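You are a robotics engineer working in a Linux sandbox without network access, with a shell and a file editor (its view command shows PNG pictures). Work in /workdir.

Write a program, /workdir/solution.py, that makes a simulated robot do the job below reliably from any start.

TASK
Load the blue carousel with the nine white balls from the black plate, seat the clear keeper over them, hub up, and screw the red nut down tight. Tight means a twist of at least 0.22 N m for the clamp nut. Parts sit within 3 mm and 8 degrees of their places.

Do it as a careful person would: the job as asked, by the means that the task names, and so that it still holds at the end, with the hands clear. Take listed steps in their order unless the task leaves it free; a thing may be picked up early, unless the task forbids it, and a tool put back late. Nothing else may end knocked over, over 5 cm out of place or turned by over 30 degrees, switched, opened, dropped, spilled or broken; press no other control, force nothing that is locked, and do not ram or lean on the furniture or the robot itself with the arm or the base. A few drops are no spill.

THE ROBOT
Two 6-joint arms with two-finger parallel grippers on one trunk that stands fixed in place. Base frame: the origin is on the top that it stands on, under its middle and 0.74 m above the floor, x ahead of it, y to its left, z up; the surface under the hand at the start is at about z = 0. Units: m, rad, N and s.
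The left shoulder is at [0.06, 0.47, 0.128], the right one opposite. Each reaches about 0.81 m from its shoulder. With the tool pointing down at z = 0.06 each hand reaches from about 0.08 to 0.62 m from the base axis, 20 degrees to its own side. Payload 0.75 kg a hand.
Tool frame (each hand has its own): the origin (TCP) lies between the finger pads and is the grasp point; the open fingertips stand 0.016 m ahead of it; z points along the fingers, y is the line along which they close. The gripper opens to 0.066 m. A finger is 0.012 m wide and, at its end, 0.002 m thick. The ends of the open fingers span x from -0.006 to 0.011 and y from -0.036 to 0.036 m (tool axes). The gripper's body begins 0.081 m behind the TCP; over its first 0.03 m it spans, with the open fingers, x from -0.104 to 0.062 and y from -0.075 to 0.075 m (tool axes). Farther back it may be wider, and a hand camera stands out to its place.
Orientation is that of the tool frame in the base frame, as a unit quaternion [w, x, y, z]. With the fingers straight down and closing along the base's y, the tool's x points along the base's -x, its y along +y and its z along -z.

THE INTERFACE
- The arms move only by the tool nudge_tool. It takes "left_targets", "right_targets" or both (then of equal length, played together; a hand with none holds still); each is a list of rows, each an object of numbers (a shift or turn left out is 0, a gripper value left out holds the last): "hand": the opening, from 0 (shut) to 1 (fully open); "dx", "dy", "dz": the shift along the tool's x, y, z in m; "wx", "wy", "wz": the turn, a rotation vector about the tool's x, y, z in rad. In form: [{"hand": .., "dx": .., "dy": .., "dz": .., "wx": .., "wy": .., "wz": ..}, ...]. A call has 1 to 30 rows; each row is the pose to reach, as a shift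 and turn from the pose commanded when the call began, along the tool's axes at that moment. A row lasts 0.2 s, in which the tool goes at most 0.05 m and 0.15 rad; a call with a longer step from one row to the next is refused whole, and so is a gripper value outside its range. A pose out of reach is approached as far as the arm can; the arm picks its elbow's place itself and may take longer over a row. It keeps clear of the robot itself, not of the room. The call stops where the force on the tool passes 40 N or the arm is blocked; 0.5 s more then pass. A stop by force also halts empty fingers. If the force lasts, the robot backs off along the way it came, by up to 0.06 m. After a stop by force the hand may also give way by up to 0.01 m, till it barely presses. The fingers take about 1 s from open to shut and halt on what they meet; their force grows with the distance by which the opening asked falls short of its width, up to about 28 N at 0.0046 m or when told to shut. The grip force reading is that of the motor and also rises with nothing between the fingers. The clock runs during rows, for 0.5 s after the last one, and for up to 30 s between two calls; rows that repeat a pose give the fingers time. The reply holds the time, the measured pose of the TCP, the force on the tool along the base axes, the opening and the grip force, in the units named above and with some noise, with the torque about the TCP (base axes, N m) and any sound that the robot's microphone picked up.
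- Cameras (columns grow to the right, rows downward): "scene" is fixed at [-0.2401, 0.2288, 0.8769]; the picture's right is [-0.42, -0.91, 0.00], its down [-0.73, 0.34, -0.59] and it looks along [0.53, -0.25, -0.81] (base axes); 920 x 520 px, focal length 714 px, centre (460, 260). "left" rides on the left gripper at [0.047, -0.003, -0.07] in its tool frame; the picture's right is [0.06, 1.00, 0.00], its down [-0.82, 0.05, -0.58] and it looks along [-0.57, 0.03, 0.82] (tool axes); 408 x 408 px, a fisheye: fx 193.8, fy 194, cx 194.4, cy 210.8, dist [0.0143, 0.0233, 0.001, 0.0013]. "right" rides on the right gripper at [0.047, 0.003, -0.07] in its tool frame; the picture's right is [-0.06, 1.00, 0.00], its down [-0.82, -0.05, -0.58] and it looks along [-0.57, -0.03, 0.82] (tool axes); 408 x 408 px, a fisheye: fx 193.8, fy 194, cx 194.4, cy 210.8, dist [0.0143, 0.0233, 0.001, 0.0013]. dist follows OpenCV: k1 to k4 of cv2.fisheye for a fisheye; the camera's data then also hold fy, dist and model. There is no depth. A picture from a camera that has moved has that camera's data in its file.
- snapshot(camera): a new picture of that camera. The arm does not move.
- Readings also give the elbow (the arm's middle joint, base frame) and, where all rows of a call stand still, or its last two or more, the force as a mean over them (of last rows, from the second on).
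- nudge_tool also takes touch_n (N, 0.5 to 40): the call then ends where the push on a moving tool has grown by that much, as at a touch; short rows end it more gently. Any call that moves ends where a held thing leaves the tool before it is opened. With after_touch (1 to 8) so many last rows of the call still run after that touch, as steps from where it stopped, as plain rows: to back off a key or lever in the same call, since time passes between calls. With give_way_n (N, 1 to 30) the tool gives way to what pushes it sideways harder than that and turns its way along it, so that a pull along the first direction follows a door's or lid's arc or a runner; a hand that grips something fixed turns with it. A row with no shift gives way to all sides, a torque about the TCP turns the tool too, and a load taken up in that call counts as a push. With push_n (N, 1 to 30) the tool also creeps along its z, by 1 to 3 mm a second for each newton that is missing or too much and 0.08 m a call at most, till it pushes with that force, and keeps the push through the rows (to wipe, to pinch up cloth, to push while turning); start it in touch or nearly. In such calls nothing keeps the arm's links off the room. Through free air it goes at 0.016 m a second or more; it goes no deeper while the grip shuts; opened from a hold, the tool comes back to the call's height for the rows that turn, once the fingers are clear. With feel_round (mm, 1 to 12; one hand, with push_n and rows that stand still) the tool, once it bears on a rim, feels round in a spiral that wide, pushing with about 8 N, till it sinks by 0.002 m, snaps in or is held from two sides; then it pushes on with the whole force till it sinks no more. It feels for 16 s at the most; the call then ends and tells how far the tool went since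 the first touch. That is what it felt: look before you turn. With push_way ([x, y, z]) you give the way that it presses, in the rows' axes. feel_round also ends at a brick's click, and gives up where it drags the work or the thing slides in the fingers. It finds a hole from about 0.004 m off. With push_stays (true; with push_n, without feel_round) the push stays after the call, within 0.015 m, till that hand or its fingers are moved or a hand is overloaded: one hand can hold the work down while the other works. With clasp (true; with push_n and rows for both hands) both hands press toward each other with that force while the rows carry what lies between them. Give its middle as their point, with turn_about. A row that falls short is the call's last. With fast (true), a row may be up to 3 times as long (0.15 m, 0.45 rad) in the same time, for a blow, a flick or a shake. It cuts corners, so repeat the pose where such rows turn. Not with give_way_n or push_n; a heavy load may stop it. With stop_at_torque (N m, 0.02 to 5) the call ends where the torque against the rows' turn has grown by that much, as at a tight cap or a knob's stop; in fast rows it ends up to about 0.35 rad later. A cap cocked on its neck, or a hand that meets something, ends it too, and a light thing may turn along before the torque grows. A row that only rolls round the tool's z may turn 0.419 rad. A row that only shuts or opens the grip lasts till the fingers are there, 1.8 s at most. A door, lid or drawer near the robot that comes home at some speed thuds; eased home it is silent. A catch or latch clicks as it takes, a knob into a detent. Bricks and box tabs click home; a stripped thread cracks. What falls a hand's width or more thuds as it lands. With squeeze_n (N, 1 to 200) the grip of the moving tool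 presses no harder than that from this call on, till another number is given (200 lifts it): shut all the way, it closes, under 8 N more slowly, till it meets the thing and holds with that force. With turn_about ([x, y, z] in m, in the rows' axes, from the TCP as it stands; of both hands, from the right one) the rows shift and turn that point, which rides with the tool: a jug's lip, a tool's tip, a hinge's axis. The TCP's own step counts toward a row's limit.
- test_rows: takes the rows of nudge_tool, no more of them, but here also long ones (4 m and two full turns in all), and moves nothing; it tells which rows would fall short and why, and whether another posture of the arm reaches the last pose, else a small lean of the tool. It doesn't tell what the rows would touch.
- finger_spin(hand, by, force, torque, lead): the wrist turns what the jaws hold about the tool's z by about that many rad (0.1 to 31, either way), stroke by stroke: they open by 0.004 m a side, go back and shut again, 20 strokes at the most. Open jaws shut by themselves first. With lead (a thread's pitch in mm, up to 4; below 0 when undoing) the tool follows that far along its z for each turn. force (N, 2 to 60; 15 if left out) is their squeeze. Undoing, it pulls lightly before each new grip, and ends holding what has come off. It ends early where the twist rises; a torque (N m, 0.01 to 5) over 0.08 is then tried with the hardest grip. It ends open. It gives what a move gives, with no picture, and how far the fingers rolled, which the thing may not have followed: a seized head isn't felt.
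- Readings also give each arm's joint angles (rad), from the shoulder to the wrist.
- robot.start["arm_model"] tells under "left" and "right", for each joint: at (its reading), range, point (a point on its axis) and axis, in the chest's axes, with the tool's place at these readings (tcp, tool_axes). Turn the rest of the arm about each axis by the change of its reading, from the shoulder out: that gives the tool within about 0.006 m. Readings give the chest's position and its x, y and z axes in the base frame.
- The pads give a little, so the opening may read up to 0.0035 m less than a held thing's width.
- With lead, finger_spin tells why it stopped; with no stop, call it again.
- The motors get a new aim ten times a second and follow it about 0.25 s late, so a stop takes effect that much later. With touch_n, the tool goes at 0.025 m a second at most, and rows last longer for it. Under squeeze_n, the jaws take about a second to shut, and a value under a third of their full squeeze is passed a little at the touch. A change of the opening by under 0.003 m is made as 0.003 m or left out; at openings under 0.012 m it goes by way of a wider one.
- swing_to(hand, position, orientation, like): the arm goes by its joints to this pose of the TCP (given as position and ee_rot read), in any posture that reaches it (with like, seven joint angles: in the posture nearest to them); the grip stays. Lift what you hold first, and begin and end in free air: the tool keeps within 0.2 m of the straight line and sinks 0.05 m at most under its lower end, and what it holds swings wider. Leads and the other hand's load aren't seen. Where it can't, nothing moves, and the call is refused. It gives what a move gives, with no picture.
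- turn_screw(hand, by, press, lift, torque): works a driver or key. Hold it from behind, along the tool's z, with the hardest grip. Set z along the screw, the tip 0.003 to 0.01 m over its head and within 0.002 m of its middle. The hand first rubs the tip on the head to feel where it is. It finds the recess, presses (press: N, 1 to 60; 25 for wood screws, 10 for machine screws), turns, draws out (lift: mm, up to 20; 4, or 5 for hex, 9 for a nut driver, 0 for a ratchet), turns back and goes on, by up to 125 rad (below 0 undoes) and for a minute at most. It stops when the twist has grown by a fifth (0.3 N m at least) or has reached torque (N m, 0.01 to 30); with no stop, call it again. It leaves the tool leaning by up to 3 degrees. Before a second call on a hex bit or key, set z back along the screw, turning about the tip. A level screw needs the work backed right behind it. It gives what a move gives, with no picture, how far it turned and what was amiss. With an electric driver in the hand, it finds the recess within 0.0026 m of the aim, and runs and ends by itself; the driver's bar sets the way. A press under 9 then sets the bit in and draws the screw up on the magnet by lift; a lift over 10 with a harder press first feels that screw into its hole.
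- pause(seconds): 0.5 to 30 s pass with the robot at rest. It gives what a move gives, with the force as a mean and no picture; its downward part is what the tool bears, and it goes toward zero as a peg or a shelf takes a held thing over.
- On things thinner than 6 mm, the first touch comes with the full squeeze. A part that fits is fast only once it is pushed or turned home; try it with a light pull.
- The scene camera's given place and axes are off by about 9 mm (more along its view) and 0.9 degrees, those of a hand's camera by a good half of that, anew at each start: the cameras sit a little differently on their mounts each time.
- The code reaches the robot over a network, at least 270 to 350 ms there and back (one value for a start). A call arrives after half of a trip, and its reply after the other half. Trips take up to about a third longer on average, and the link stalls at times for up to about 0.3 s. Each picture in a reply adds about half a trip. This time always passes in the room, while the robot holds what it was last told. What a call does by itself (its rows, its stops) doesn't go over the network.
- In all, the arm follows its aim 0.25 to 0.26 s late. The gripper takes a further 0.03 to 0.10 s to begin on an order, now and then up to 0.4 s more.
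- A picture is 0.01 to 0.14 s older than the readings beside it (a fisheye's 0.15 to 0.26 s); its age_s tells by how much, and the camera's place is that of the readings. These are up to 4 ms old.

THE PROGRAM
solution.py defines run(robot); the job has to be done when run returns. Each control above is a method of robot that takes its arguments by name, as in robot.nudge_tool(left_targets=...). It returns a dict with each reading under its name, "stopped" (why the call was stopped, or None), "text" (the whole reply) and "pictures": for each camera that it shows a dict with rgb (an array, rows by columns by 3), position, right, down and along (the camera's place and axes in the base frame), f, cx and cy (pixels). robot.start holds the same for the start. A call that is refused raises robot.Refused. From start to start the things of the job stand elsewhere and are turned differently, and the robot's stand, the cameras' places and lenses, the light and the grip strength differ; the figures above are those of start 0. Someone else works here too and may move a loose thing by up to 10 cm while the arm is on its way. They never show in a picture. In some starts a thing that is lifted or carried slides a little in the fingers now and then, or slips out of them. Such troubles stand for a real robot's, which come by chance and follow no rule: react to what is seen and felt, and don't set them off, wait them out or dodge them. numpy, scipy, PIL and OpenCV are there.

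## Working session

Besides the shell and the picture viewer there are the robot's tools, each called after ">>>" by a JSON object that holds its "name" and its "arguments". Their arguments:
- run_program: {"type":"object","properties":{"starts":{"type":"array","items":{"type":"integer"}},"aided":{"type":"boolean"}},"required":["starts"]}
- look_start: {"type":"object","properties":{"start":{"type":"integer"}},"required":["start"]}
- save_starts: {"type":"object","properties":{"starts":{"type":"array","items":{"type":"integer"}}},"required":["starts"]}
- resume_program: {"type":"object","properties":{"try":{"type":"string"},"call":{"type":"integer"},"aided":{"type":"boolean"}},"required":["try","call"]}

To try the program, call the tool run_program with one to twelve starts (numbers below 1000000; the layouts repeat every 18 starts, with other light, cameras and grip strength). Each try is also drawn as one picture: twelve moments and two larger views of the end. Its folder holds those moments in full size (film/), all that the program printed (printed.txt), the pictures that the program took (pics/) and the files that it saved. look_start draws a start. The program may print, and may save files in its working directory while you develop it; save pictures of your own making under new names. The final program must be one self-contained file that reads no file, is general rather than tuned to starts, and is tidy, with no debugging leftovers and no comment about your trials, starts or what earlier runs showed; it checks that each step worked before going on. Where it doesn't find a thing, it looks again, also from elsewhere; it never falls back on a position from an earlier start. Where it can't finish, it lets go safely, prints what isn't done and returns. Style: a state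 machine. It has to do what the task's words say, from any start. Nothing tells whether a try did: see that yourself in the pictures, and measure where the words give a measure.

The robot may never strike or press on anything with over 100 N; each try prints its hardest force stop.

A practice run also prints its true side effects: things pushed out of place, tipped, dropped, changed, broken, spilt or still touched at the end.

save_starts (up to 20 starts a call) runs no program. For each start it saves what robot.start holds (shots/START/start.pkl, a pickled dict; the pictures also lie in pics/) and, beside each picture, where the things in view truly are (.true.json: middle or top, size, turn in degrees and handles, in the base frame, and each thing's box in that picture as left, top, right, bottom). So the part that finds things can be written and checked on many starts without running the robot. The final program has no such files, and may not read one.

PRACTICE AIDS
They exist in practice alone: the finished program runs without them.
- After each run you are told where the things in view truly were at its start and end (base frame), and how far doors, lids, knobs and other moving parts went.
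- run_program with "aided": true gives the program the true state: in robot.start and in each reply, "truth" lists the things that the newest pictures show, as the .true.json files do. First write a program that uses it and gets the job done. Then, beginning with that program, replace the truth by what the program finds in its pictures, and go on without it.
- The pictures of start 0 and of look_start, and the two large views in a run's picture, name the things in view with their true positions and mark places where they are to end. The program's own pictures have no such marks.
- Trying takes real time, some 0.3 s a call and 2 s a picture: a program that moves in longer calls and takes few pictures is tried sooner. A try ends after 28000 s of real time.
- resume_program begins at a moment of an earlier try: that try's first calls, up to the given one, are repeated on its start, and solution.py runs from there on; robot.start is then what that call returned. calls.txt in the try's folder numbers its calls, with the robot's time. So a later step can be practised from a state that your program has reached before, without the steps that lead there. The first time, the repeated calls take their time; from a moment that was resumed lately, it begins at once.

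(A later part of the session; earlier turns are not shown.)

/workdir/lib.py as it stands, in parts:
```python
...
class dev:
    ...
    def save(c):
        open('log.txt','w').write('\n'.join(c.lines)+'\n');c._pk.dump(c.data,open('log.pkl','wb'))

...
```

>>> {"name": "run_program", "arguments": {"starts": [500,501,502,503,504,505,506,507,508,509,510,511]}}

```text
start 500: the program ran to its end; ended at 634 s after 258 calls; force stops 0; side effects: none; picture: runs/036_start500/film.png
truly, at the start (base frame, m): scan carousel middle [0.176, 0.005, 0.041], turned -89.0 degrees; sample ball middle [0.204, 0.304, 0.031], turned -94.0 degrees; sample ball middle [0.2, 0.234, 0.031], turned -94.0 degrees; sample ball middle [0.195, 0.165, 0.031], turned -94.0 degrees; sample ball middle [0.274, 0.3, 0.031], turned -94.0 degrees; sample ball middle [0.269, 0.23, 0.031], turned -94.0 degrees; sample ball middle [0.265, 0.16, 0.031], turned -94.0 degrees; sample ball middle [0.344, 0.295, 0.031], turned -94.0 degrees; sample ball middle [0.339, 0.226, 0.031], turned -94.0 degrees; sample ball middle [0.335, 0.156, 0.031], turned -94.0 degrees; ball keeper middle [0.067, -0.256, 0.009], turned -102.0 degrees; clamp nut middle [0.315, -0.15, 0.009], turned -171.0 degrees; pocket plate middle [0.269, 0.23, 0.008], turned -94.0 degrees
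truly, at the end (base frame, m): scan carousel middle [0.176, 0.005, 0.041], turned -90.0 degrees; sample ball middle [0.222, -0.05, 0.031], turned -60.0 degrees; sample ball middle [0.105, -0.009, 0.031], turned -70.0 degrees; sample ball middle [0.247, -0.008, 0.031], turned -111.0 degrees; sample ball middle [0.2, 0.072, 0.031], turned -95.0 degrees; sample ball middle [0.176, -0.068, 0.031], turned -98.0 degrees; sample ball middle [0.238, 0.041, 0.031], turned -99.0 degrees; sample ball middle [0.113, 0.04, 0.031], turned -142.0 degrees; sample ball middle [0.13, -0.051, 0.031], turned -53.0 degrees; sample ball middle [0.151, 0.072, 0.031], turned -149.0 degrees; ball keeper middle [0.176, 0.005, 0.056], turned -130.0 degrees; clamp nut middle [0.176, 0.004, 0.073], turned 111.0 degrees; pocket plate middle [0.269, 0.23, 0.008], turned -94.0 degrees
The nut bore a twist of 0.46 N m.
Done.

start 501: the program ran to its end; ended at 713 s after 293 calls; force stops 0; side effects: none; picture: runs/036_start501/film.png
truly, at the start (base frame, m): scan carousel middle [0.238, 0.0, 0.041], turned -97.0 degrees; sample ball middle [0.211, 0.359, 0.031], turned -114.0 degrees; sample ball middle [0.182, 0.295, 0.031], turned -114.0 degrees; sample ball middle [0.153, 0.231, 0.031], turned -114.0 degrees; sample ball middle [0.274, 0.33, 0.031], turned -114.0 degrees; sample ball middle [0.246, 0.266, 0.031], turned -114.0 degrees; sample ball middle [0.217, 0.202, 0.031], turned -114.0 degrees; sample ball middle [0.338, 0.301, 0.031], turned -114.0 degrees; sample ball middle [0.31, 0.237, 0.031], turned -114.0 degrees; sample ball middle [0.281, 0.173, 0.031], turned -114.0 degrees; ball keeper middle [0.194, -0.255, 0.009], turned -110.0 degrees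; clamp nut middle [0.443, -0.058, 0.009], turned -159.0 degrees; pocket plate middle [0.246, 0.266, 0.008], turned -114.0 degrees; battery pack middle [0.308, -0.844, 0.014], turned -4.0 degrees; turntable platter middle [0.222, -0.828, 0.005], turned -90.0 degrees
truly, at the end (base frame, m): scan carousel middle [0.237, -0.002, 0.041], turned -98.0 degrees; sample ball middle [0.271, 0.061, 0.031], turned -121.0 degrees; sample ball middle [0.18, 0.042, 0.031], turned -17.0 degrees; sample ball middle [0.275, -0.064, 0.031], turned -128.0 degrees; sample ball middle [0.183, -0.051, 0.031], turned -101.0 degrees; sample ball middle [0.305, -0.025, 0.031], turned -53.0 degrees; sample ball middle [0.227, -0.074, 0.031], turned -17.0 degrees; sample ball middle [0.222, 0.068, 0.031], turned -153.0 degrees; sample ball middle [0.165, -0.005, 0.031], turned -110.0 degrees; sample ball middle [0.304, 0.024, 0.031], turned -162.0 degrees; ball keeper middle [0.237, -0.001, 0.056], turned -98.0 degrees; clamp nut middle [0.237, -0.003, 0.073], turned 165.0 degrees; pocket plate middle [0.246, 0.266, 0.008], turned -114.0 degrees; battery pack middle [0.308, -0.844, 0.014], turned -4.0 degrees; turntable platter middle [0.222, -0.828, 0.005], turned -90.0 degrees
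fetch_nut: the fingers missed the nut
The nut bore a twist of 0.44 N m.
Done.

start 502: the program ran to its end; ended at 611 s after 247 calls; force stops 0; side effects: none; picture: runs/036_start502/film.png
truly, at the start (base frame, m): scan carousel middle [0.245, 0.063, 0.041], turned -88.0 degrees; sample ball middle [0.224, 0.37, 0.031], turned -80.0 degrees; sample ball middle [0.236, 0.301, 0.031], turned -80.0 degrees; sample ball middle [0.249, 0.232, 0.031], turned -80.0 degrees; sample ball middle [0.293, 0.383, 0.031], turned -80.0 degrees; sample ball middle [0.305, 0.314, 0.031], turned -80.0 degrees; sample ball middle [0.318, 0.245, 0.031], turned -80.0 degrees; sample ball middle [0.361, 0.395, 0.031], turned -80.0 degrees; sample ball middle [0.374, 0.326, 0.031], turned -80.0 degrees; sample ball middle [0.387, 0.258, 0.031], turned -80.0 degrees; ball keeper middle [0.15, -0.243, 0.009], turned -50.0 degrees; clamp nut middle [0.27, -0.074, 0.009], turned 165.0 degrees; pocket plate middle [0.305, 0.314, 0.008], turned -80.0 degrees; battery pack middle [0.258, -0.794, 0.014], turned -4.0 degrees; turntable platter middle [0.172, -0.778, 0.005], turned -90.0 degrees; laser head middle [0.33, -0.856, 0.017], turned -90.0 degrees
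truly, at the end (base frame, m): scan carousel middle [0.245, 0.063, 0.041], turned -88.0 degrees; sample ball middle [0.267, 0.131, 0.031], turned -85.0 degrees; sample ball middle [0.201, 0.006, 0.031], turned -46.0 degrees; sample ball middle [0.306, 0.101, 0.031], turned -120.0 degrees; sample ball middle [0.175, 0.048, 0.031], turned -109.0 degrees; sample ball middle [0.218, 0.13, 0.031], turned -154.0 degrees; sample ball middle [0.248, -0.009, 0.031], turned 1.0 degrees; sample ball middle [0.293, 0.009, 0.031], turned -132.0 degrees; sample ball middle [0.316, 0.053, 0.031], turned -29.0 degrees; sample ball middle [0.181, 0.097, 0.031], turned -114.0 degrees; ball keeper middle [0.245, 0.064, 0.056], turned -8.0 degrees; clamp nut middle [0.245, 0.063, 0.073], turned 134.0 degrees; pocket plate middle [0.305, 0.314, 0.008], turned -80.0 degrees; battery pack middle [0.258, -0.794, 0.014], turned -4.0 degrees; turntable platter middle [0.172, -0.778, 0.005], turned -90.0 degrees; laser head middle [0.33, -0.856, 0.017], turned -90.0 degrees
The nut bore a twist of 0.47 N m.
Done.

start 503: the program ran to its end; ended at 656 s after 270 calls; force stops 0; side effects: none; picture: runs/036_start503/film.png
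truly, at the start (base frame, m): scan carousel middle [0.222, -0.05, 0.041], turned -88.0 degrees; sample ball middle [0.103, 0.241, 0.031], turned -83.0 degrees; sample ball middle [0.112, 0.171, 0.031], turned -83.0 degrees; sample ball middle [0.121, 0.102, 0.031], turned -83.0 degrees; sample ball middle [0.173, 0.249, 0.031], turned -83.0 degrees; sample ball middle [0.181, 0.18, 0.031], turned -83.0 degrees; sample ball middle [0.19, 0.111, 0.031], turned -83.0 degrees; sample ball middle [0.242, 0.258, 0.031], turned -83.0 degrees; sample ball middle [0.251, 0.189, 0.031], turned -83.0 degrees; sample ball middle [0.26, 0.119, 0.031], turned -83.0 degrees; ball keeper middle [0.209, -0.299, 0.009], turned -86.0 degrees; clamp nut middle [0.366, -0.076, 0.009], turned 156.0 degrees; pocket plate middle [0.181, 0.18, 0.008], turned -83.0 degrees
truly, at the end (base frame, m): scan carousel middle [0.223, -0.056, 0.041], turned -91.0 degrees; sample ball middle [0.293, -0.071, 0.031], turned -45.0 degrees; sample ball middle [0.221, -0.129, 0.031], turned -63.0 degrees; sample ball middle [0.268, -0.113, 0.031], turned -79.0 degrees; sample ball middle [0.175, -0.111, 0.031], turned -88.0 degrees; sample ball middle [0.161, -0.019, 0.031], turned -97.0 degrees; sample ball middle [0.151, -0.067, 0.031], turned -75.0 degrees; sample ball middle [0.249, 0.01, 0.031], turned -103.0 degrees; sample ball middle [0.286, -0.022, 0.031], turned -110.0 degrees; sample ball middle [0.2, 0.012, 0.031], turned -12.0 degrees; ball keeper middle [0.223, -0.056, 0.056], turned -52.0 degrees; clamp nut middle [0.223, -0.057, 0.073], turned 166.0 degrees; pocket plate middle [0.181, 0.18, 0.008], turned -83.0 degrees
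The nut bore a twist of 0.46 N m.
Done.

start 504: the program ran to its end; ended at 668 s after 273 calls; force stops 0; side effects: none; picture: runs/036_start504/film.png
truly, at the start (base frame, m): scan carousel middle [0.238, -0.023, 0.041], turned -86.0 degrees; sample ball middle [0.246, 0.286, 0.031], turned -96.0 degrees; sample ball middle [0.238, 0.217, 0.031], turned -96.0 degrees; sample ball middle [0.23, 0.147, 0.031], turned -96.0 degrees; sample ball middle [0.315, 0.279, 0.031], turned -96.0 degrees; sample ball middle [0.308, 0.209, 0.031], turned -96.0 degrees; sample ball middle [0.3, 0.14, 0.031], turned -96.0 degrees; sample ball middle [0.385, 0.271, 0.031], turned -96.0 degrees; sample ball middle [0.377, 0.202, 0.031], turned -96.0 degrees; sample ball middle [0.37, 0.132, 0.031], turned -96.0 degrees; ball keeper middle [0.28, -0.289, 0.009], turned -52.0 degrees; clamp nut middle [0.395, -0.126, 0.009], turned -157.0 degrees; pocket plate middle [0.308, 0.209, 0.008], turned -96.0 degrees
truly, at the end (base frame, m): scan carousel middle [0.238, -0.022, 0.041], turned -87.0 degrees; sample ball middle [0.298, 0.017, 0.031], turned -129.0 degrees; sample ball middle [0.173, 0.01, 0.031], turned -149.0 degrees; sample ball middle [0.309, -0.031, 0.031], turned -113.0 degrees; sample ball middle [0.168, -0.039, 0.031], turned -154.0 degrees; sample ball middle [0.287, -0.075, 0.031], turned -58.0 degrees; sample ball middle [0.258, 0.046, 0.031], turned -74.0 degrees; sample ball middle [0.209, 0.043, 0.031], turned -139.0 degrees; sample ball middle [0.195, -0.08, 0.031], turned -68.0 degrees; sample ball middle [0.242, -0.095, 0.031], turned -109.0 degrees; ball keeper middle [0.238, -0.022, 0.056], turned -47.0 degrees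; clamp nut middle [0.238, -0.023, 0.073], turned -161.0 degrees; pocket plate middle [0.307, 0.209, 0.008], turned -96.0 degrees; battery pack middle [0.308, -0.844, 0.014], turned -4.0 degrees; turntable platter middle [0.222, -0.828, 0.005], turned -90.0 degrees
fetch_nut: the fingers missed the nut
The nut bore a twist of 0.46 N m.
Done.

start 505: the program ran to its end; ended at 732 s after 312 calls; force stops 0; side effects: none; picture: runs/036_start505/film.png
truly, at the start (base frame, m): scan carousel middle [0.27, -0.01, 0.041], turned -92.0 degrees; sample ball middle [0.115, 0.294, 0.031], turned -82.0 degrees; sample ball middle [0.125, 0.225, 0.031], turned -82.0 degrees; sample ball middle [0.135, 0.156, 0.031], turned -82.0 degrees; sample ball middle [0.185, 0.304, 0.031], turned -82.0 degrees; sample ball middle [0.195, 0.235, 0.031], turned -82.0 degrees; sample ball middle [0.205, 0.166, 0.031], turned -82.0 degrees; sample ball middle [0.254, 0.314, 0.031], turned -82.0 degrees; sample ball middle [0.264, 0.245, 0.031], turned -82.0 degrees; sample ball middle [0.274, 0.176, 0.031], turned -82.0 degrees; ball keeper middle [0.237, -0.272, 0.009], turned -85.0 degrees; clamp nut middle [0.456, -0.115, 0.009], turned 165.0 degrees; pocket plate middle [0.195, 0.235, 0.008], turned -82.0 degrees
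truly, at the end (base frame, m): scan carousel middle [0.269, -0.011, 0.041], turned -92.0 degrees; sample ball middle [0.266, -0.084, 0.031], turned -41.0 degrees; sample ball middle [0.247, 0.057, 0.031], turned -42.0 degrees; sample ball middle [0.22, -0.065, 0.031], turned -111.0 degrees; sample ball middle [0.208, 0.027, 0.031], turned -133.0 degrees; sample ball middle [0.297, 0.055, 0.031], turned -83.0 degrees; sample ball middle [0.339, -0.027, 0.031], turned -118.0 degrees; sample ball middle [0.198, -0.021, 0.031], turned -106.0 degrees; sample ball middle [0.313, -0.069, 0.031], turned -117.0 degrees; sample ball middle [0.333, 0.022, 0.031], turned -111.0 degrees; ball keeper middle [0.269, -0.011, 0.056], turned -93.0 degrees; clamp nut middle [0.269, -0.012, 0.073], turned 159.0 degrees; pocket plate middle [0.195, 0.235, 0.008], turned -82.0 degrees; battery pack middle [0.308, -0.844, 0.014], turned -4.0 degrees; turntable platter middle [0.222, -0.828, 0.005], turned -90.0 degrees
The nut bore a twist of 0.46 N m.
Done.

start 506: the program ran to its end; ended at 704 s after 287 calls; force stops 0; side effects: none; picture: runs/036_start506/film.png
truly, at the start (base frame, m): scan carousel middle [0.283, -0.056, 0.041], turned -87.0 degrees; sample ball middle [0.054, 0.243, 0.031], turned -94.0 degrees; sample ball middle [0.05, 0.173, 0.031], turned -94.0 degrees; sample ball middle [0.046, 0.104, 0.031], turned -94.0 degrees; sample ball middle [0.124, 0.239, 0.031], turned -94.0 degrees; sample ball middle [0.12, 0.169, 0.031], turned -94.0 degrees; sample ball middle [0.116, 0.099, 0.031], turned -94.0 degrees; sample ball middle [0.194, 0.235, 0.031], turned -94.0 degrees; sample ball middle [0.19, 0.165, 0.031], turned -94.0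 degrees; sample ball middle [0.186, 0.095, 0.031], turned -94.0 degrees; ball keeper middle [0.249, -0.351, 0.009], turned -88.0 degrees; clamp nut middle [0.334, -0.208, 0.009], turned -164.0 degrees; pocket plate middle [0.12, 0.169, 0.008], turned -94.0 degrees
truly, at the end (base frame, m): scan carousel middle [0.283, -0.056, 0.041], turned -88.0 degrees; sample ball middle [0.212, -0.072, 0.031], turned -71.0 degrees; sample ball middle [0.255, 0.01, 0.031], turned 21.0 degrees; sample ball middle [0.219, -0.023, 0.031], turned 107.0 degrees; sample ball middle [0.344, -0.018, 0.031], turned -83.0 degrees; sample ball middle [0.286, -0.128, 0.031], turned -150.0 degrees; sample ball middle [0.305, 0.012, 0.031], turned -94.0 degrees; sample ball middle [0.239, -0.114, 0.031], turned -130.0 degrees; sample ball middle [0.354, -0.066, 0.031], turned -109.0 degrees; sample ball middle [0.331, -0.11, 0.031], turned -90.0 degrees; ball keeper middle [0.283, -0.056, 0.056], turned -48.0 degrees; clamp nut middle [0.283, -0.057, 0.073], turned 177.0 degrees; pocket plate middle [0.12, 0.169, 0.008], turned -94.0 degrees
The nut bore a twist of 0.44 N m.
Done.

start 507: the program ran to its end; ended at 876 s after 387 calls; force stops 0; side effects: none; picture: runs/036_start507/film.png
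truly, at the start (base frame, m): scan carousel middle [0.234, -0.033, 0.041], turned -101.0 degrees; sample ball middle [0.183, 0.27, 0.031], turned -82.0 degrees; sample ball middle [0.192, 0.2, 0.031], turned -82.0 degrees; sample ball middle [0.201, 0.131, 0.031], turned -82.0 degrees; sample ball middle [0.252, 0.279, 0.031], turned -82.0 degrees; sample ball middle [0.261, 0.21, 0.031], turned -82.0 degrees; sample ball middle [0.271, 0.14, 0.031], turned -82.0 degrees; sample ball middle [0.322, 0.288, 0.031], turned -82.0 degrees; sample ball middle [0.331, 0.219, 0.031], turned -82.0 degrees; sample ball middle [0.34, 0.149, 0.031], turned -82.0 degrees; ball keeper middle [0.296, -0.34, 0.009], turned -109.0 degrees; clamp nut middle [0.43, -0.123, 0.009], turned -169.0 degrees; pocket plate middle [0.261, 0.21, 0.008], turned -82.0 degrees
truly, at the end (base frame, m): scan carousel middle [0.291, -0.083, 0.041], turned -103.0 degrees; sample ball middle [0.238, -0.033, 0.031], turned 7.0 degrees; sample ball middle [0.323, -0.147, 0.031], turned -73.0 degrees; sample ball middle [0.33, -0.023, 0.031], turned -45.0 degrees; sample ball middle [0.282, -0.011, 0.031], turned -39.0 degrees; sample ball middle [0.36, -0.062, 0.031], turned -86.0 degrees; sample ball middle [0.233, -0.126, 0.031], turned -106.0 degrees; sample ball middle [0.274, -0.153, 0.031], turned 168.0 degrees; sample ball middle [0.357, -0.112, 0.031], turned -93.0 degrees; sample ball middle [0.219, -0.079, 0.031], turned -115.0 degrees; ball keeper middle [0.291, -0.082, 0.056], turned -63.0 degrees; clamp nut middle [0.291, -0.083, 0.073], turned -168.0 degrees; pocket plate middle [0.261, 0.209, 0.008], turned -82.0 degrees
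check_pockets: the left hand's views of the carousel are unclear or disagree
The nut bore a twist of 0.44 N m.
Done.

start 508: the program ran to its end; ended at 615 s after 232 calls; force stops 0; side effects: none; picture: runs/036_start508/film.png
truly, at the start (base frame, m): scan carousel middle [0.235, -0.013, 0.041], turned -90.0 degrees; sample ball middle [0.015, 0.264, 0.031], turned -58.0 degrees; sample ball middle [0.052, 0.204, 0.031], turned -58.0 degrees; sample ball middle [0.089, 0.145, 0.031], turned -58.0 degrees; sample ball middle [0.075, 0.301, 0.031], turned -58.0 degrees; sample ball middle [0.112, 0.242, 0.031], turned -58.0 degrees; sample ball middle [0.149, 0.182, 0.031], turned -58.0 degrees; sample ball middle [0.134, 0.338, 0.031], turned -58.0 degrees; sample ball middle [0.171, 0.279, 0.031], turned -58.0 degrees; sample ball middle [0.208, 0.219, 0.031], turned -58.0 degrees; ball keeper middle [0.206, -0.288, 0.009], turned -95.0 degrees; clamp nut middle [0.433, -0.036, 0.009], turned 167.0 degrees; pocket plate middle [0.112, 0.242, 0.008], turned -58.0 degrees; battery pack middle [0.258, -0.844, 0.014], turned -4.0 degrees
truly, at the end (base frame, m): scan carousel middle [0.235, -0.013, 0.041], turned -91.0 degrees; sample ball middle [0.173, 0.024, 0.031], turned -31.0 degrees; sample ball middle [0.28, -0.069, 0.031], turned -35.0 degrees; sample ball middle [0.164, -0.024, 0.031], turned -33.0 degrees; sample ball middle [0.211, 0.055, 0.031], turned -68.0 degrees; sample ball middle [0.305, -0.026, 0.031], turned 72.0 degrees; sample ball middle [0.188, -0.067, 0.031], turned 10.0 degrees; sample ball middle [0.26, 0.054, 0.031], turned -29.0 degrees; sample ball middle [0.298, 0.022, 0.031], turned -83.0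 degrees; sample ball middle [0.234, -0.085, 0.031], turned 50.0 degrees; ball keeper middle [0.235, -0.012, 0.056], turned -91.0 degrees; clamp nut middle [0.235, -0.013, 0.073], turned 142.0 degrees; pocket plate middle [0.112, 0.241, 0.008], turned -58.0 degrees; battery pack middle [0.258, -0.844, 0.014], turned -4.0 degrees
The nut bore a twist of 0.49 N m.
Done.

start 509: the program ran to its end; ended at 746 s after 348 calls; force stops 0; side effects: none; picture: runs/036_start509/film.png
truly, at the start (base frame, m): scan carousel middle [0.214, -0.047, 0.041], turned -92.0 degrees; sample ball middle [0.214, 0.242, 0.031], turned -86.0 degrees; sample ball middle [0.219, 0.172, 0.031], turned -86.0 degrees; sample ball middle [0.223, 0.102, 0.031], turned -86.0 degrees; sample ball middle [0.283, 0.247, 0.031], turned -86.0 degrees; sample ball middle [0.288, 0.177, 0.031], turned -86.0 degrees; sample ball middle [0.293, 0.107, 0.031], turned -86.0 degrees; sample ball middle [0.353, 0.251, 0.031], turned -86.0 degrees; sample ball middle [0.358, 0.182, 0.031], turned -86.0 degrees; sample ball middle [0.363, 0.112, 0.031], turned -86.0 degrees; ball keeper middle [0.283, -0.324, 0.009], turned -99.0 degrees; clamp nut middle [0.357, -0.151, 0.009], turned 149.0 degrees; pocket plate middle [0.288, 0.177, 0.008], turned -86.0 degrees
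truly, at the end (base frame, m): scan carousel middle [0.215, -0.048, 0.041], turned -93.0 degrees; sample ball middle [0.279, -0.015, 0.031], turned -110.0 degrees; sample ball middle [0.285, -0.064, 0.031], turned -71.0 degrees; sample ball middle [0.258, -0.105, 0.031], turned -124.0 degrees; sample ball middle [0.143, -0.057, 0.031], turned -82.0 degrees; sample ball middle [0.166, -0.101, 0.031], turned -59.0 degrees; sample ball middle [0.211, -0.12, 0.031], turned -88.0 degrees; sample ball middle [0.243, 0.019, 0.031], turned -87.0 degrees; sample ball middle [0.154, -0.009, 0.031], turned -122.0 degrees; sample ball middle [0.193, 0.021, 0.031], turned -140.0 degrees; ball keeper middle [0.215, -0.047, 0.056], turned -53.0 degrees; clamp nut middle [0.215, -0.048, 0.073], turned 139.0 degrees; pocket plate middle [0.288, 0.177, 0.008], turned -86.0 degrees
The nut bore a twist of 0.42 N m.
Done.

start 510: the program ran to its end; ended at 642 s after 245 calls; force stops 0; side effects: none; picture: runs/036_start510/film.png
truly, at the start (base frame, m): scan carousel middle [0.285, -0.013, 0.041], turned -90.0 degrees; sample ball middle [0.132, 0.334, 0.031], turned -122.0 degrees; sample ball middle [0.094, 0.275, 0.031], turned -122.0 degrees; sample ball middle [0.057, 0.216, 0.031], turned -122.0 degrees; sample ball middle [0.191, 0.297, 0.031], turned -122.0 degrees; sample ball middle [0.154, 0.238, 0.031], turned -122.0 degrees; sample ball middle [0.116, 0.179, 0.031], turned -122.0 degrees; sample ball middle [0.25, 0.26, 0.031], turned -122.0 degrees; sample ball middle [0.213, 0.2, 0.031], turned -122.0 degrees; sample ball middle [0.175, 0.141, 0.031], turned -122.0 degrees; ball keeper middle [0.182, -0.238, 0.009], turned -98.0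 degrees; clamp nut middle [0.443, -0.049, 0.009], turned -164.0 degrees; pocket plate middle [0.154, 0.238, 0.008], turned -122.0 degrees; battery pack middle [0.308, -0.844, 0.014], turned -4.0 degrees; turntable platter middle [0.222, -0.828, 0.005], turned -90.0 degrees
truly, at the end (base frame, m): scan carousel middle [0.285, -0.012, 0.041], turned -90.0 degrees; sample ball middle [0.223, 0.024, 0.031], turned -163.0 degrees; sample ball middle [0.261, 0.055, 0.031], turned -77.0 degrees; sample ball middle [0.356, -0.026, 0.031], turned -112.0 degrees; sample ball middle [0.31, 0.055, 0.031], turned -128.0 degrees; sample ball middle [0.285, -0.085, 0.031], turned -3.0 degrees; sample ball middle [0.239, -0.068, 0.031], turned -54.0 degrees; sample ball middle [0.214, -0.025, 0.031], turned -138.0 degrees; sample ball middle [0.348, 0.023, 0.031], turned -153.0 degrees; sample ball middle [0.331, -0.068, 0.031], turned -135.0 degrees; ball keeper middle [0.286, -0.012, 0.056], turned -90.0 degrees; clamp nut middle [0.285, -0.013, 0.073], turned -180.0 degrees; pocket plate middle [0.153, 0.238, 0.008], turned -122.0 degrees; battery pack middle [0.308, -0.844, 0.014], turned -4.0 degrees; turntable platter middle [0.222, -0.828, 0.005], turned -90.0 degrees
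The nut bore a twist of 0.50 N m.
Done.

start 511: the program ran to its end; ended at 613 s after 245 calls; force stops 0; side effects: none; picture: runs/036_start511/film.png
truly, at the start (base frame, m): scan carousel middle [0.185, -0.013, 0.041], turned -90.0 degrees; sample ball middle [0.177, 0.337, 0.031], turned -123.0 degrees; sample ball middle [0.139, 0.278, 0.031], turned -123.0 degrees; sample ball middle [0.101, 0.22, 0.031], turned -123.0 degrees; sample ball middle [0.236, 0.299, 0.031], turned -123.0 degrees; sample ball middle [0.198, 0.24, 0.031], turned -123.0 degrees; sample ball middle [0.16, 0.182, 0.031], turned -123.0 degrees; sample ball middle [0.295, 0.261, 0.031], turned -123.0 degrees; sample ball middle [0.257, 0.202, 0.031], turned -123.0 degrees; sample ball middle [0.219, 0.143, 0.031], turned -123.0 degrees; ball keeper middle [0.113, -0.266, 0.009], turned -86.0 degrees; clamp nut middle [0.356, -0.074, 0.009], turned 152.0 degrees; pocket plate middle [0.198, 0.24, 0.008], turned -123.0 degrees
truly, at the end (base frame, m): scan carousel middle [0.185, -0.013, 0.041], turned -90.0 degrees; sample ball middle [0.248, 0.023, 0.031], turned -129.0 degrees; sample ball middle [0.21, 0.055, 0.031], turned -89.0 degrees; sample ball middle [0.114, -0.025, 0.031], turned -73.0 degrees; sample ball middle [0.185, -0.085, 0.031], turned -141.0 degrees; sample ball middle [0.123, 0.024, 0.031], turned -146.0 degrees; sample ball middle [0.256, -0.026, 0.031], turned -136.0 degrees; sample ball middle [0.231, -0.068, 0.031], turned -95.0 degrees; sample ball middle [0.161, 0.055, 0.031], turned -175.0 degrees; sample ball middle [0.138, -0.068, 0.031], turned -60.0 degrees; ball keeper middle [0.185, -0.012, 0.056], turned -91.0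 degrees; clamp nut middle [0.185, -0.013, 0.073], turned 136.0 degrees; pocket plate middle [0.198, 0.24, 0.008], turned -123.0 degrees; battery pack middle [0.208, -0.844, 0.014], turned -4.0 degrees
The nut bore a twist of 0.46 N m.
Done.
```

```bash
cd /workdir && cat > chk36.py <<'E'
import numpy as np
D={
500:((176,5,-90),[(222,-50),(105,-9),(247,-8),(200,72),(176,-68),(238,41),(113,40),(130,-51),(151,72)],(176,5,56,-130),(176,4,73)),
501:((237,-2,-98),[(271,61),(180,42),(275,-64),(183,-51),(305,-25),(227,-74),(222,68),(165,-5),(304,24)],(237,-1,56,-98),(237,-3,73)),
502:((245,63,-88),[(267,131),(201,6),(306,101),(175,48),(218,130),(248,-9),(293,9),(316,53),(181,97)],(245,64,56,-8),(245,63,73)),
503:((223,-56,-91),[(293,-71),(221,-129),(268,-113),(175,-111),(161,-19),(151,-67),(249,10),(286,-22),(200,12)],(223,-56,56,-52),(223,-57,73)),
504:((238,-22,-87),[(298,17),(173,10),(309,-31),(168,-39),(287,-75),(258,46),(209,43),(195,-80),(242,-95)],(238,-22,56,-47),(238,-23,73)),
505:((269,-11,-92),[(266,-84),(247,57),(220,-65),(208,27),(297,55),(339,-27),(198,-21),(313,-69),(333,22)],(269,-11,56,-93),(269,-12,73)),
506:((283,-56,-88),[(212,-72),(255,10),(219,-23),(344,-18),(286,-128),(305,12),(239,-114),(354,-66),(331,-110)],(283,-56,56,-48),(283,-57,73)),
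507:((291,-83,-103),[(238,-33),(323,-147),(330,-23),(282,-11),(360,-62),(233,-126),(274,-153),(357,-112),(219,-79)],(291,-82,56,-63),(291,-83,73)),
508:((235,-13,-91),[(173,24),(280,-69),(164,-24),(211,55),(305,-26),(188,-67),(260,54),(298,22),(234,-85)],(235,-12,56,-91),(235,-13,73)),
509:((215,-48,-93),[(279,-15),(285,-64),(258,-105),(143,-57),(166,-101),(211,-120),(243,19),(154,-9),(193,21)],(215,-47,56,-53),(215,-48,73)),
510:((285,-12,-90),[(223,24),(261,55),(356,-26),(310,55),(285,-85),(239,-68),(214,-25),(348,23),(331,-68)],(286,-12,56,-90),(285,-13,73)),
511:((185,-13,-90),[(248,23),(210,55),(114,-25),(185,-85),(123,24),(256,-26),(231,-68),(161,55),(138,-68)],(185,-12,56,-91),(185,-13,73)),
}
E
tail -4 chk.py >> chk36.py; python3 chk36.py
python3 - <<'E'
from PIL import Image, ImageDraw
import glob
W=Image.new('RGB',(4*400,3*260))
for i,s in enumerate(range(500,512)):
    f=sorted(glob.glob(f'/workdir/runs/036_start{s}/film/*.png'))[-1]
    im=Image.open(f).convert('RGB');w,h=im.size
    im=im.crop((int(w*.2),int(h*.1),int(w*.9),int(h*.9))).resize((400,260),Image.LANCZOS)
    ImageDraw.Draw(im).text((5,5),str(s),fill='yellow');W.paste(im,((i%4)*400,(i//4)*260))
W.save('/workdir/ends36.png')
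E
for s in 501 504; do echo $s; ls runs/036_start$s/pics/*.png | xargs -n1 basename | tail -32 | tr '\n' ' '; echo; done; ls runs/036_start507/pics/*.png | xargs -n1 basename | head -14 | tr '\n' ' '
```

```text
500 pockets 9 worst ball mm 1.5 keeper mm 0.0 deg 0 nut mm 1.0
501 pockets 9 worst ball mm 1.0 keeper mm 1.0 deg 0 nut mm 1.0
502 pockets 9 worst ball mm 0.5 keeper mm 1.0 deg 0 nut mm 0.0
503 pockets 9 worst ball mm 1.4 keeper mm 0.0 deg -1 nut mm 1.0
504 pockets 9 worst ball mm 1.5 keeper mm 0.0 deg 0 nut mm 1.0
505 pockets 9 worst ball mm 1.3 keeper mm 0.0 deg -1 nut mm 1.0
506 pockets 9 worst ball mm 1.3 keeper mm 0.0 deg 0 nut mm 1.0
507 pockets 9 worst ball mm 1.0 keeper mm 1.0 deg 0 nut mm 0.0
508 pockets 9 worst ball mm 1.0 keeper mm 1.0 deg 0 nut mm 0.0
509 pockets 9 worst ball mm 1.0 keeper mm 1.0 deg 0 nut mm 0.0
510 pockets 9 worst ball mm 1.5 keeper mm 1.0 deg 0 nut mm 1.0
511 pockets 9 worst ball mm 1.1 keeper mm 1.0 deg -1 nut mm 0.0
501
140_right.png 144_right.png 146_right.png 152_right.png 156_right.png 160_right.png 161_scene.png 163_scene.png 165_right.png 167_right.png 169_right.png 174_scene.png 176_right.png 178_right.png 184_right.png 189_right.png 192_right.png 195_right.png 206_right.png 214_right.png 223_right.png 232_right.png 237_right.png 273_right.png 285_right.png 291_right.png 298_right.png 304_right.png 310_right.png 316_right.png 319_right.png 334_right.png 
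504
132_right.png 135_right.png 137_right.png 139_right.png 143_right.png 145_right.png 149_right.png 154_right.png 156_right.png 162_right.png 163_scene.png 165_scene.png 167_right.png 169_right.png 173_scene.png 175_scene.png 177_right.png 179_right.png 184_right.png 188_right.png 190_right.png 194_right.png 198_right.png 208_right.png 219_right.png 227_right.png 238_right.png 271_right.png 288_right.png 295_right.png 306_right.png 314_right.png 
000_left.png 000_right.png 000_scene.png 001_scene.png 008_left.png 010_left.png 011_scene.png 014_scene.png 017_left.png 019_left.png 022_left.png 025_left.png 028_left.png 033_left.png xargs: basename: terminated by signal 13
```

View /workdir/ends36.png

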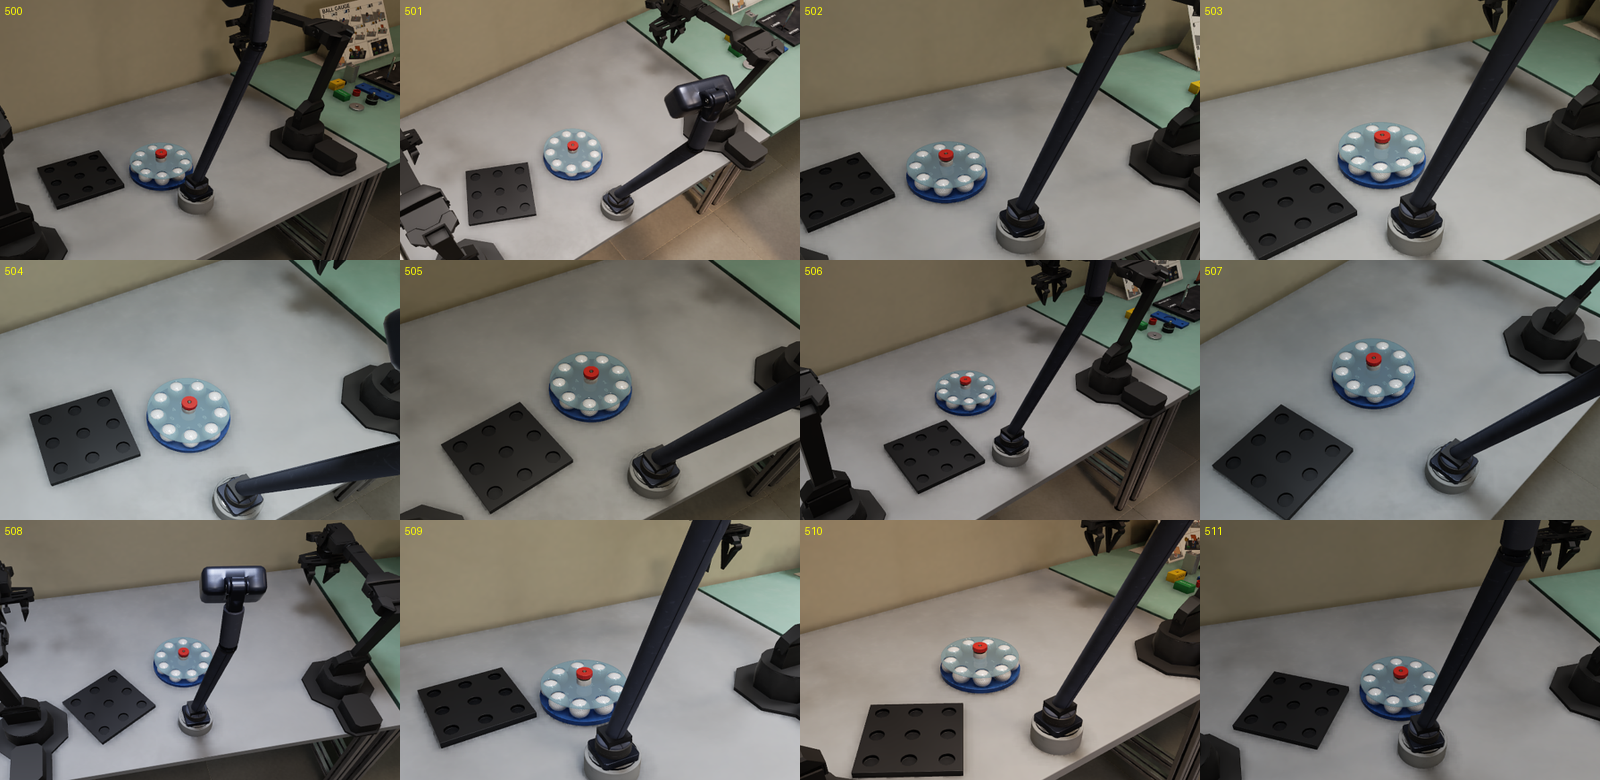

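```bash
cd /workdir && python3 - <<'E'
from PIL import Image, ImageDraw
rows=[('501',['163_scene','169_right','174_scene','178_right']),('504',['165_scene','169_right','175_scene','179_right']),('507',['001_scene','008_left','010_left','011_scene'])]
W=Image.new('RGB',(4*380,3*300))
for r,(s,ns) in enumerate(rows):
    for c,n in enumerate(ns):
        im=Image.open(f'runs/036_start{s}/pics/{n}.png').convert('RGB')
        im=im.crop((260,80,716,440)).resize((380,300)) if 'scene' in n else im.crop((14,0,394,300))
        ImageDraw.Draw(im).text((5,5),s+' '+n,fill='yellow');W.paste(im,(c*380,r*300))
W.save('tr36.png')
E
tail -14 runs/036_start509/calls.txt | tr '\n' ';'; ls runs/036_start509/pics/*.png | tail -2; head -12 runs/036_start507/calls.txt | tr '\n' ';'
```

```text
335 725.2 s pause;336 726.5 s pause;337 727.8 s pause;338 728.1 s snapshot;339 729.7 s nudge_tool;340 731.0 s pause;341 732.3 s pause;342 733.6 s pause;343 734.9 s pause;344 736.1 s nudge_tool;345 739.2 s nudge_tool;346 739.5 s snapshot;347 744.0 s nudge_tool;348 745.9 s nudge_tool;runs/036_start509/pics/384_right.png
runs/036_start509/pics/392_right.png
1 0.3 s snapshot;2 2.4 s swing_to;3 7.8 s nudge_tool;4 8.9 s swing_to;5 13.3 s nudge_tool;6 13.7 s snapshot;7 17.4 s nudge_tool;8 17.8 s snapshot;9 19.5 s snapshot;10 26.3 s nudge_tool;11 26.6 s snapshot;12 32.4 s nudge_tool;
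```

View /workdir/tr36.png

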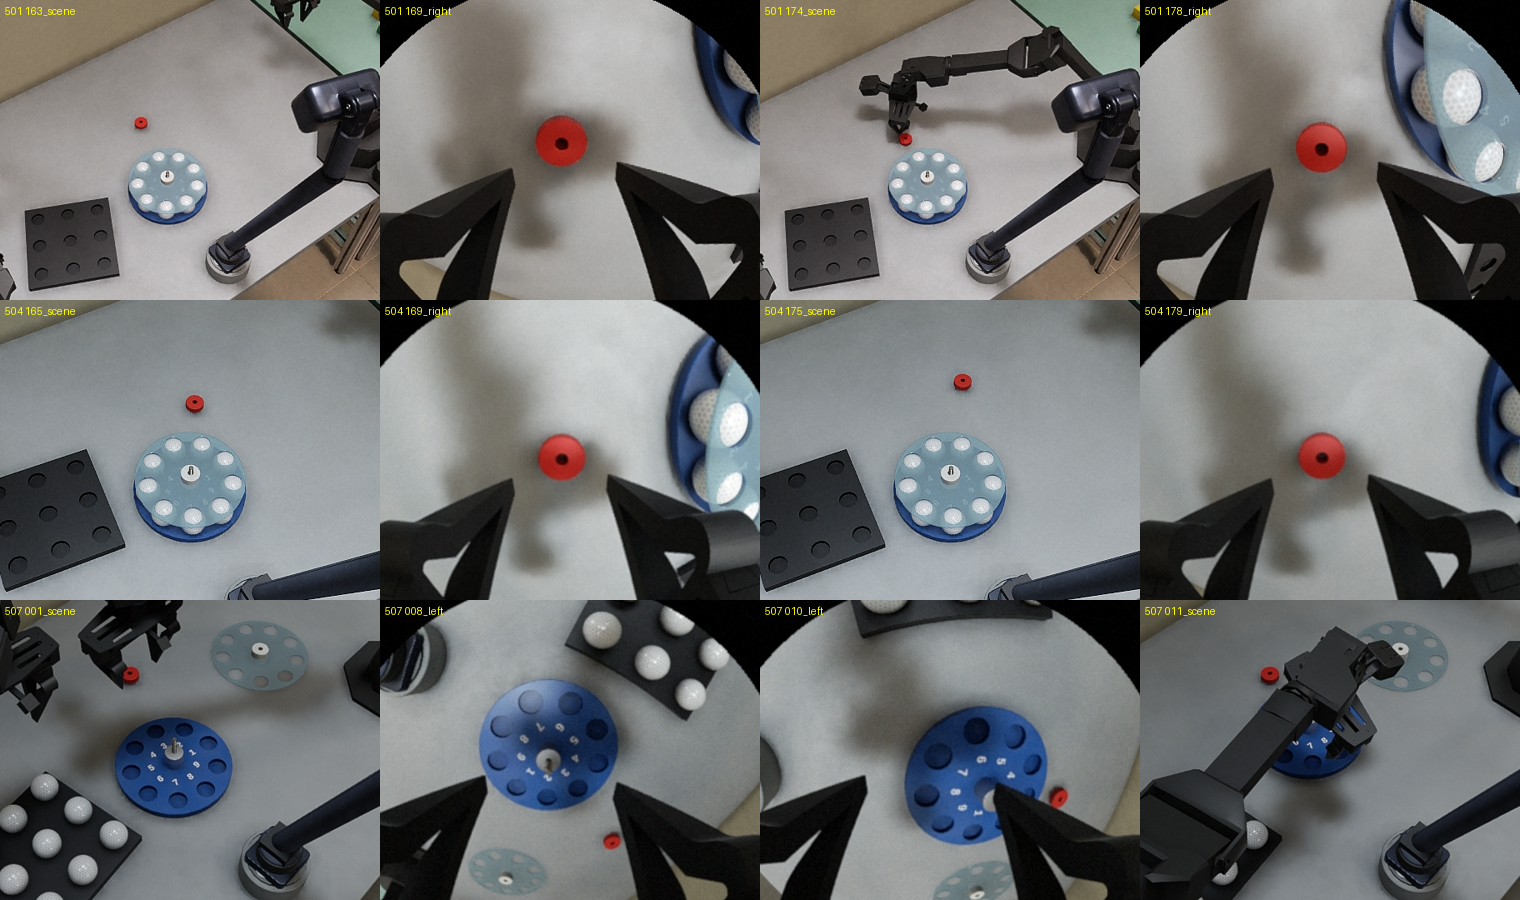

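```bash
cd /workdir && cp runs/028_start407/solution.py solution.py
```

```text
(no output)
```

>>> {"name": "resume_program", "arguments": {"try": "036_start509", "call": 344, "aided": true}}

```text
start 509: the program ran to its end; ended at 900 s after 133 calls; force stops 0; side effects: none; picture: runs/037_start509/film.png
truly, at the start (base frame, m): scan carousel middle [0.214, -0.047, 0.041], turned -92.0 degrees; sample ball middle [0.214, 0.242, 0.031], turned -86.0 degrees; sample ball middle [0.219, 0.172, 0.031], turned -86.0 degrees; sample ball middle [0.223, 0.102, 0.031], turned -86.0 degrees; sample ball middle [0.283, 0.247, 0.031], turned -86.0 degrees; sample ball middle [0.288, 0.177, 0.031], turned -86.0 degrees; sample ball middle [0.293, 0.107, 0.031], turned -86.0 degrees; sample ball middle [0.353, 0.251, 0.031], turned -86.0 degrees; sample ball middle [0.358, 0.182, 0.031], turned -86.0 degrees; sample ball middle [0.363, 0.112, 0.031], turned -86.0 degrees; ball keeper middle [0.283, -0.324, 0.009], turned -99.0 degrees; clamp nut middle [0.357, -0.151, 0.009], turned 149.0 degrees; pocket plate middle [0.288, 0.177, 0.008], turned -86.0 degrees
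truly, at the end (base frame, m): scan carousel middle [0.215, -0.047, 0.041], turned -93.0 degrees; sample ball middle [0.279, -0.015, 0.031], turned -110.0 degrees; sample ball middle [0.285, -0.064, 0.031], turned -71.0 degrees; sample ball middle [0.258, -0.105, 0.031], turned -124.0 degrees; sample ball middle [0.143, -0.057, 0.031], turned -82.0 degrees; sample ball middle [0.166, -0.101, 0.031], turned -59.0 degrees; sample ball middle [0.211, -0.12, 0.031], turned -88.0 degrees; sample ball middle [0.242, 0.019, 0.031], turned -87.0 degrees; sample ball middle [0.154, -0.009, 0.031], turned -122.0 degrees; sample ball middle [0.193, 0.021, 0.031], turned -140.0 degrees; ball keeper middle [0.215, -0.047, 0.056], turned -53.0 degrees; clamp nut middle [0.215, -0.048, 0.073], turned 154.0 degrees; pocket plate middle [0.288, 0.177, 0.008], turned -86.0 degrees
right q 2.283 Tz 0.01 [139.0, -93.0]
0 q 2.257 Tz -0.06 [139.0, -93.0]
1 q 2.239 Tz -0.15 [140.0, -93.0]
2 q 2.206 Tz -0.19 [141.0, -93.0]
3 q 2.171 Tz -0.22 [142.0, -93.0]
4 q 2.135 Tz -0.23 [144.0, -93.0]
5 q 2.1 Tz -0.25 [146.0, -93.0]
6 q 2.059 Tz -0.23 [148.0, -93.0]
7 q 2.019 Tz -0.25 [150.0, -93.0]
8 q 1.977 Tz -0.21 [152.0, -93.0]
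9 q 1.932 Tz -0.20 [154.0, -93.0]
```

```bash
cd /workdir && cp final_036.py solution.py && md5sum solution.py runs/036_start511/solution.py && python3 -c "import ast;ast.parse(open('solution.py').read())" && head -20 solution.py
```

```text
1dec18ed43198fb5052f82f2cb9f15e3  solution.py
1dec18ed43198fb5052f82f2cb9f15e3  runs/036_start511/solution.py
"""Load the carousel with nine balls, seat the keeper over them and screw the nut tight.

Each arm first calibrates its joints and its hand camera on its own fingers and on the
carousel. From then on every part is located by fitting its outline to a fresh picture.
The job itself is the state machine in class Job.
"""
import collections
import itertools

import cv2
import numpy as np
from scipy import ndimage
from scipy.optimize import least_squares
from scipy.spatial.transform import Rotation

# Sizes of the parts in metres. A part's frame has its origin under its middle, z up.
BALL_R = 0.02135
SEAT_Z = 0.031                       # middle of a ball that sits in a pocket
CAROUSEL_R, FOOT_Z, DECK_Z, POCKET_R = 0.097, 0.0013, 0.016, 0.0151
BOSS_R, BOSS_Z, STUD_R, STUD_Z = 0.015, 0.0468, 0.004, 0.082
```

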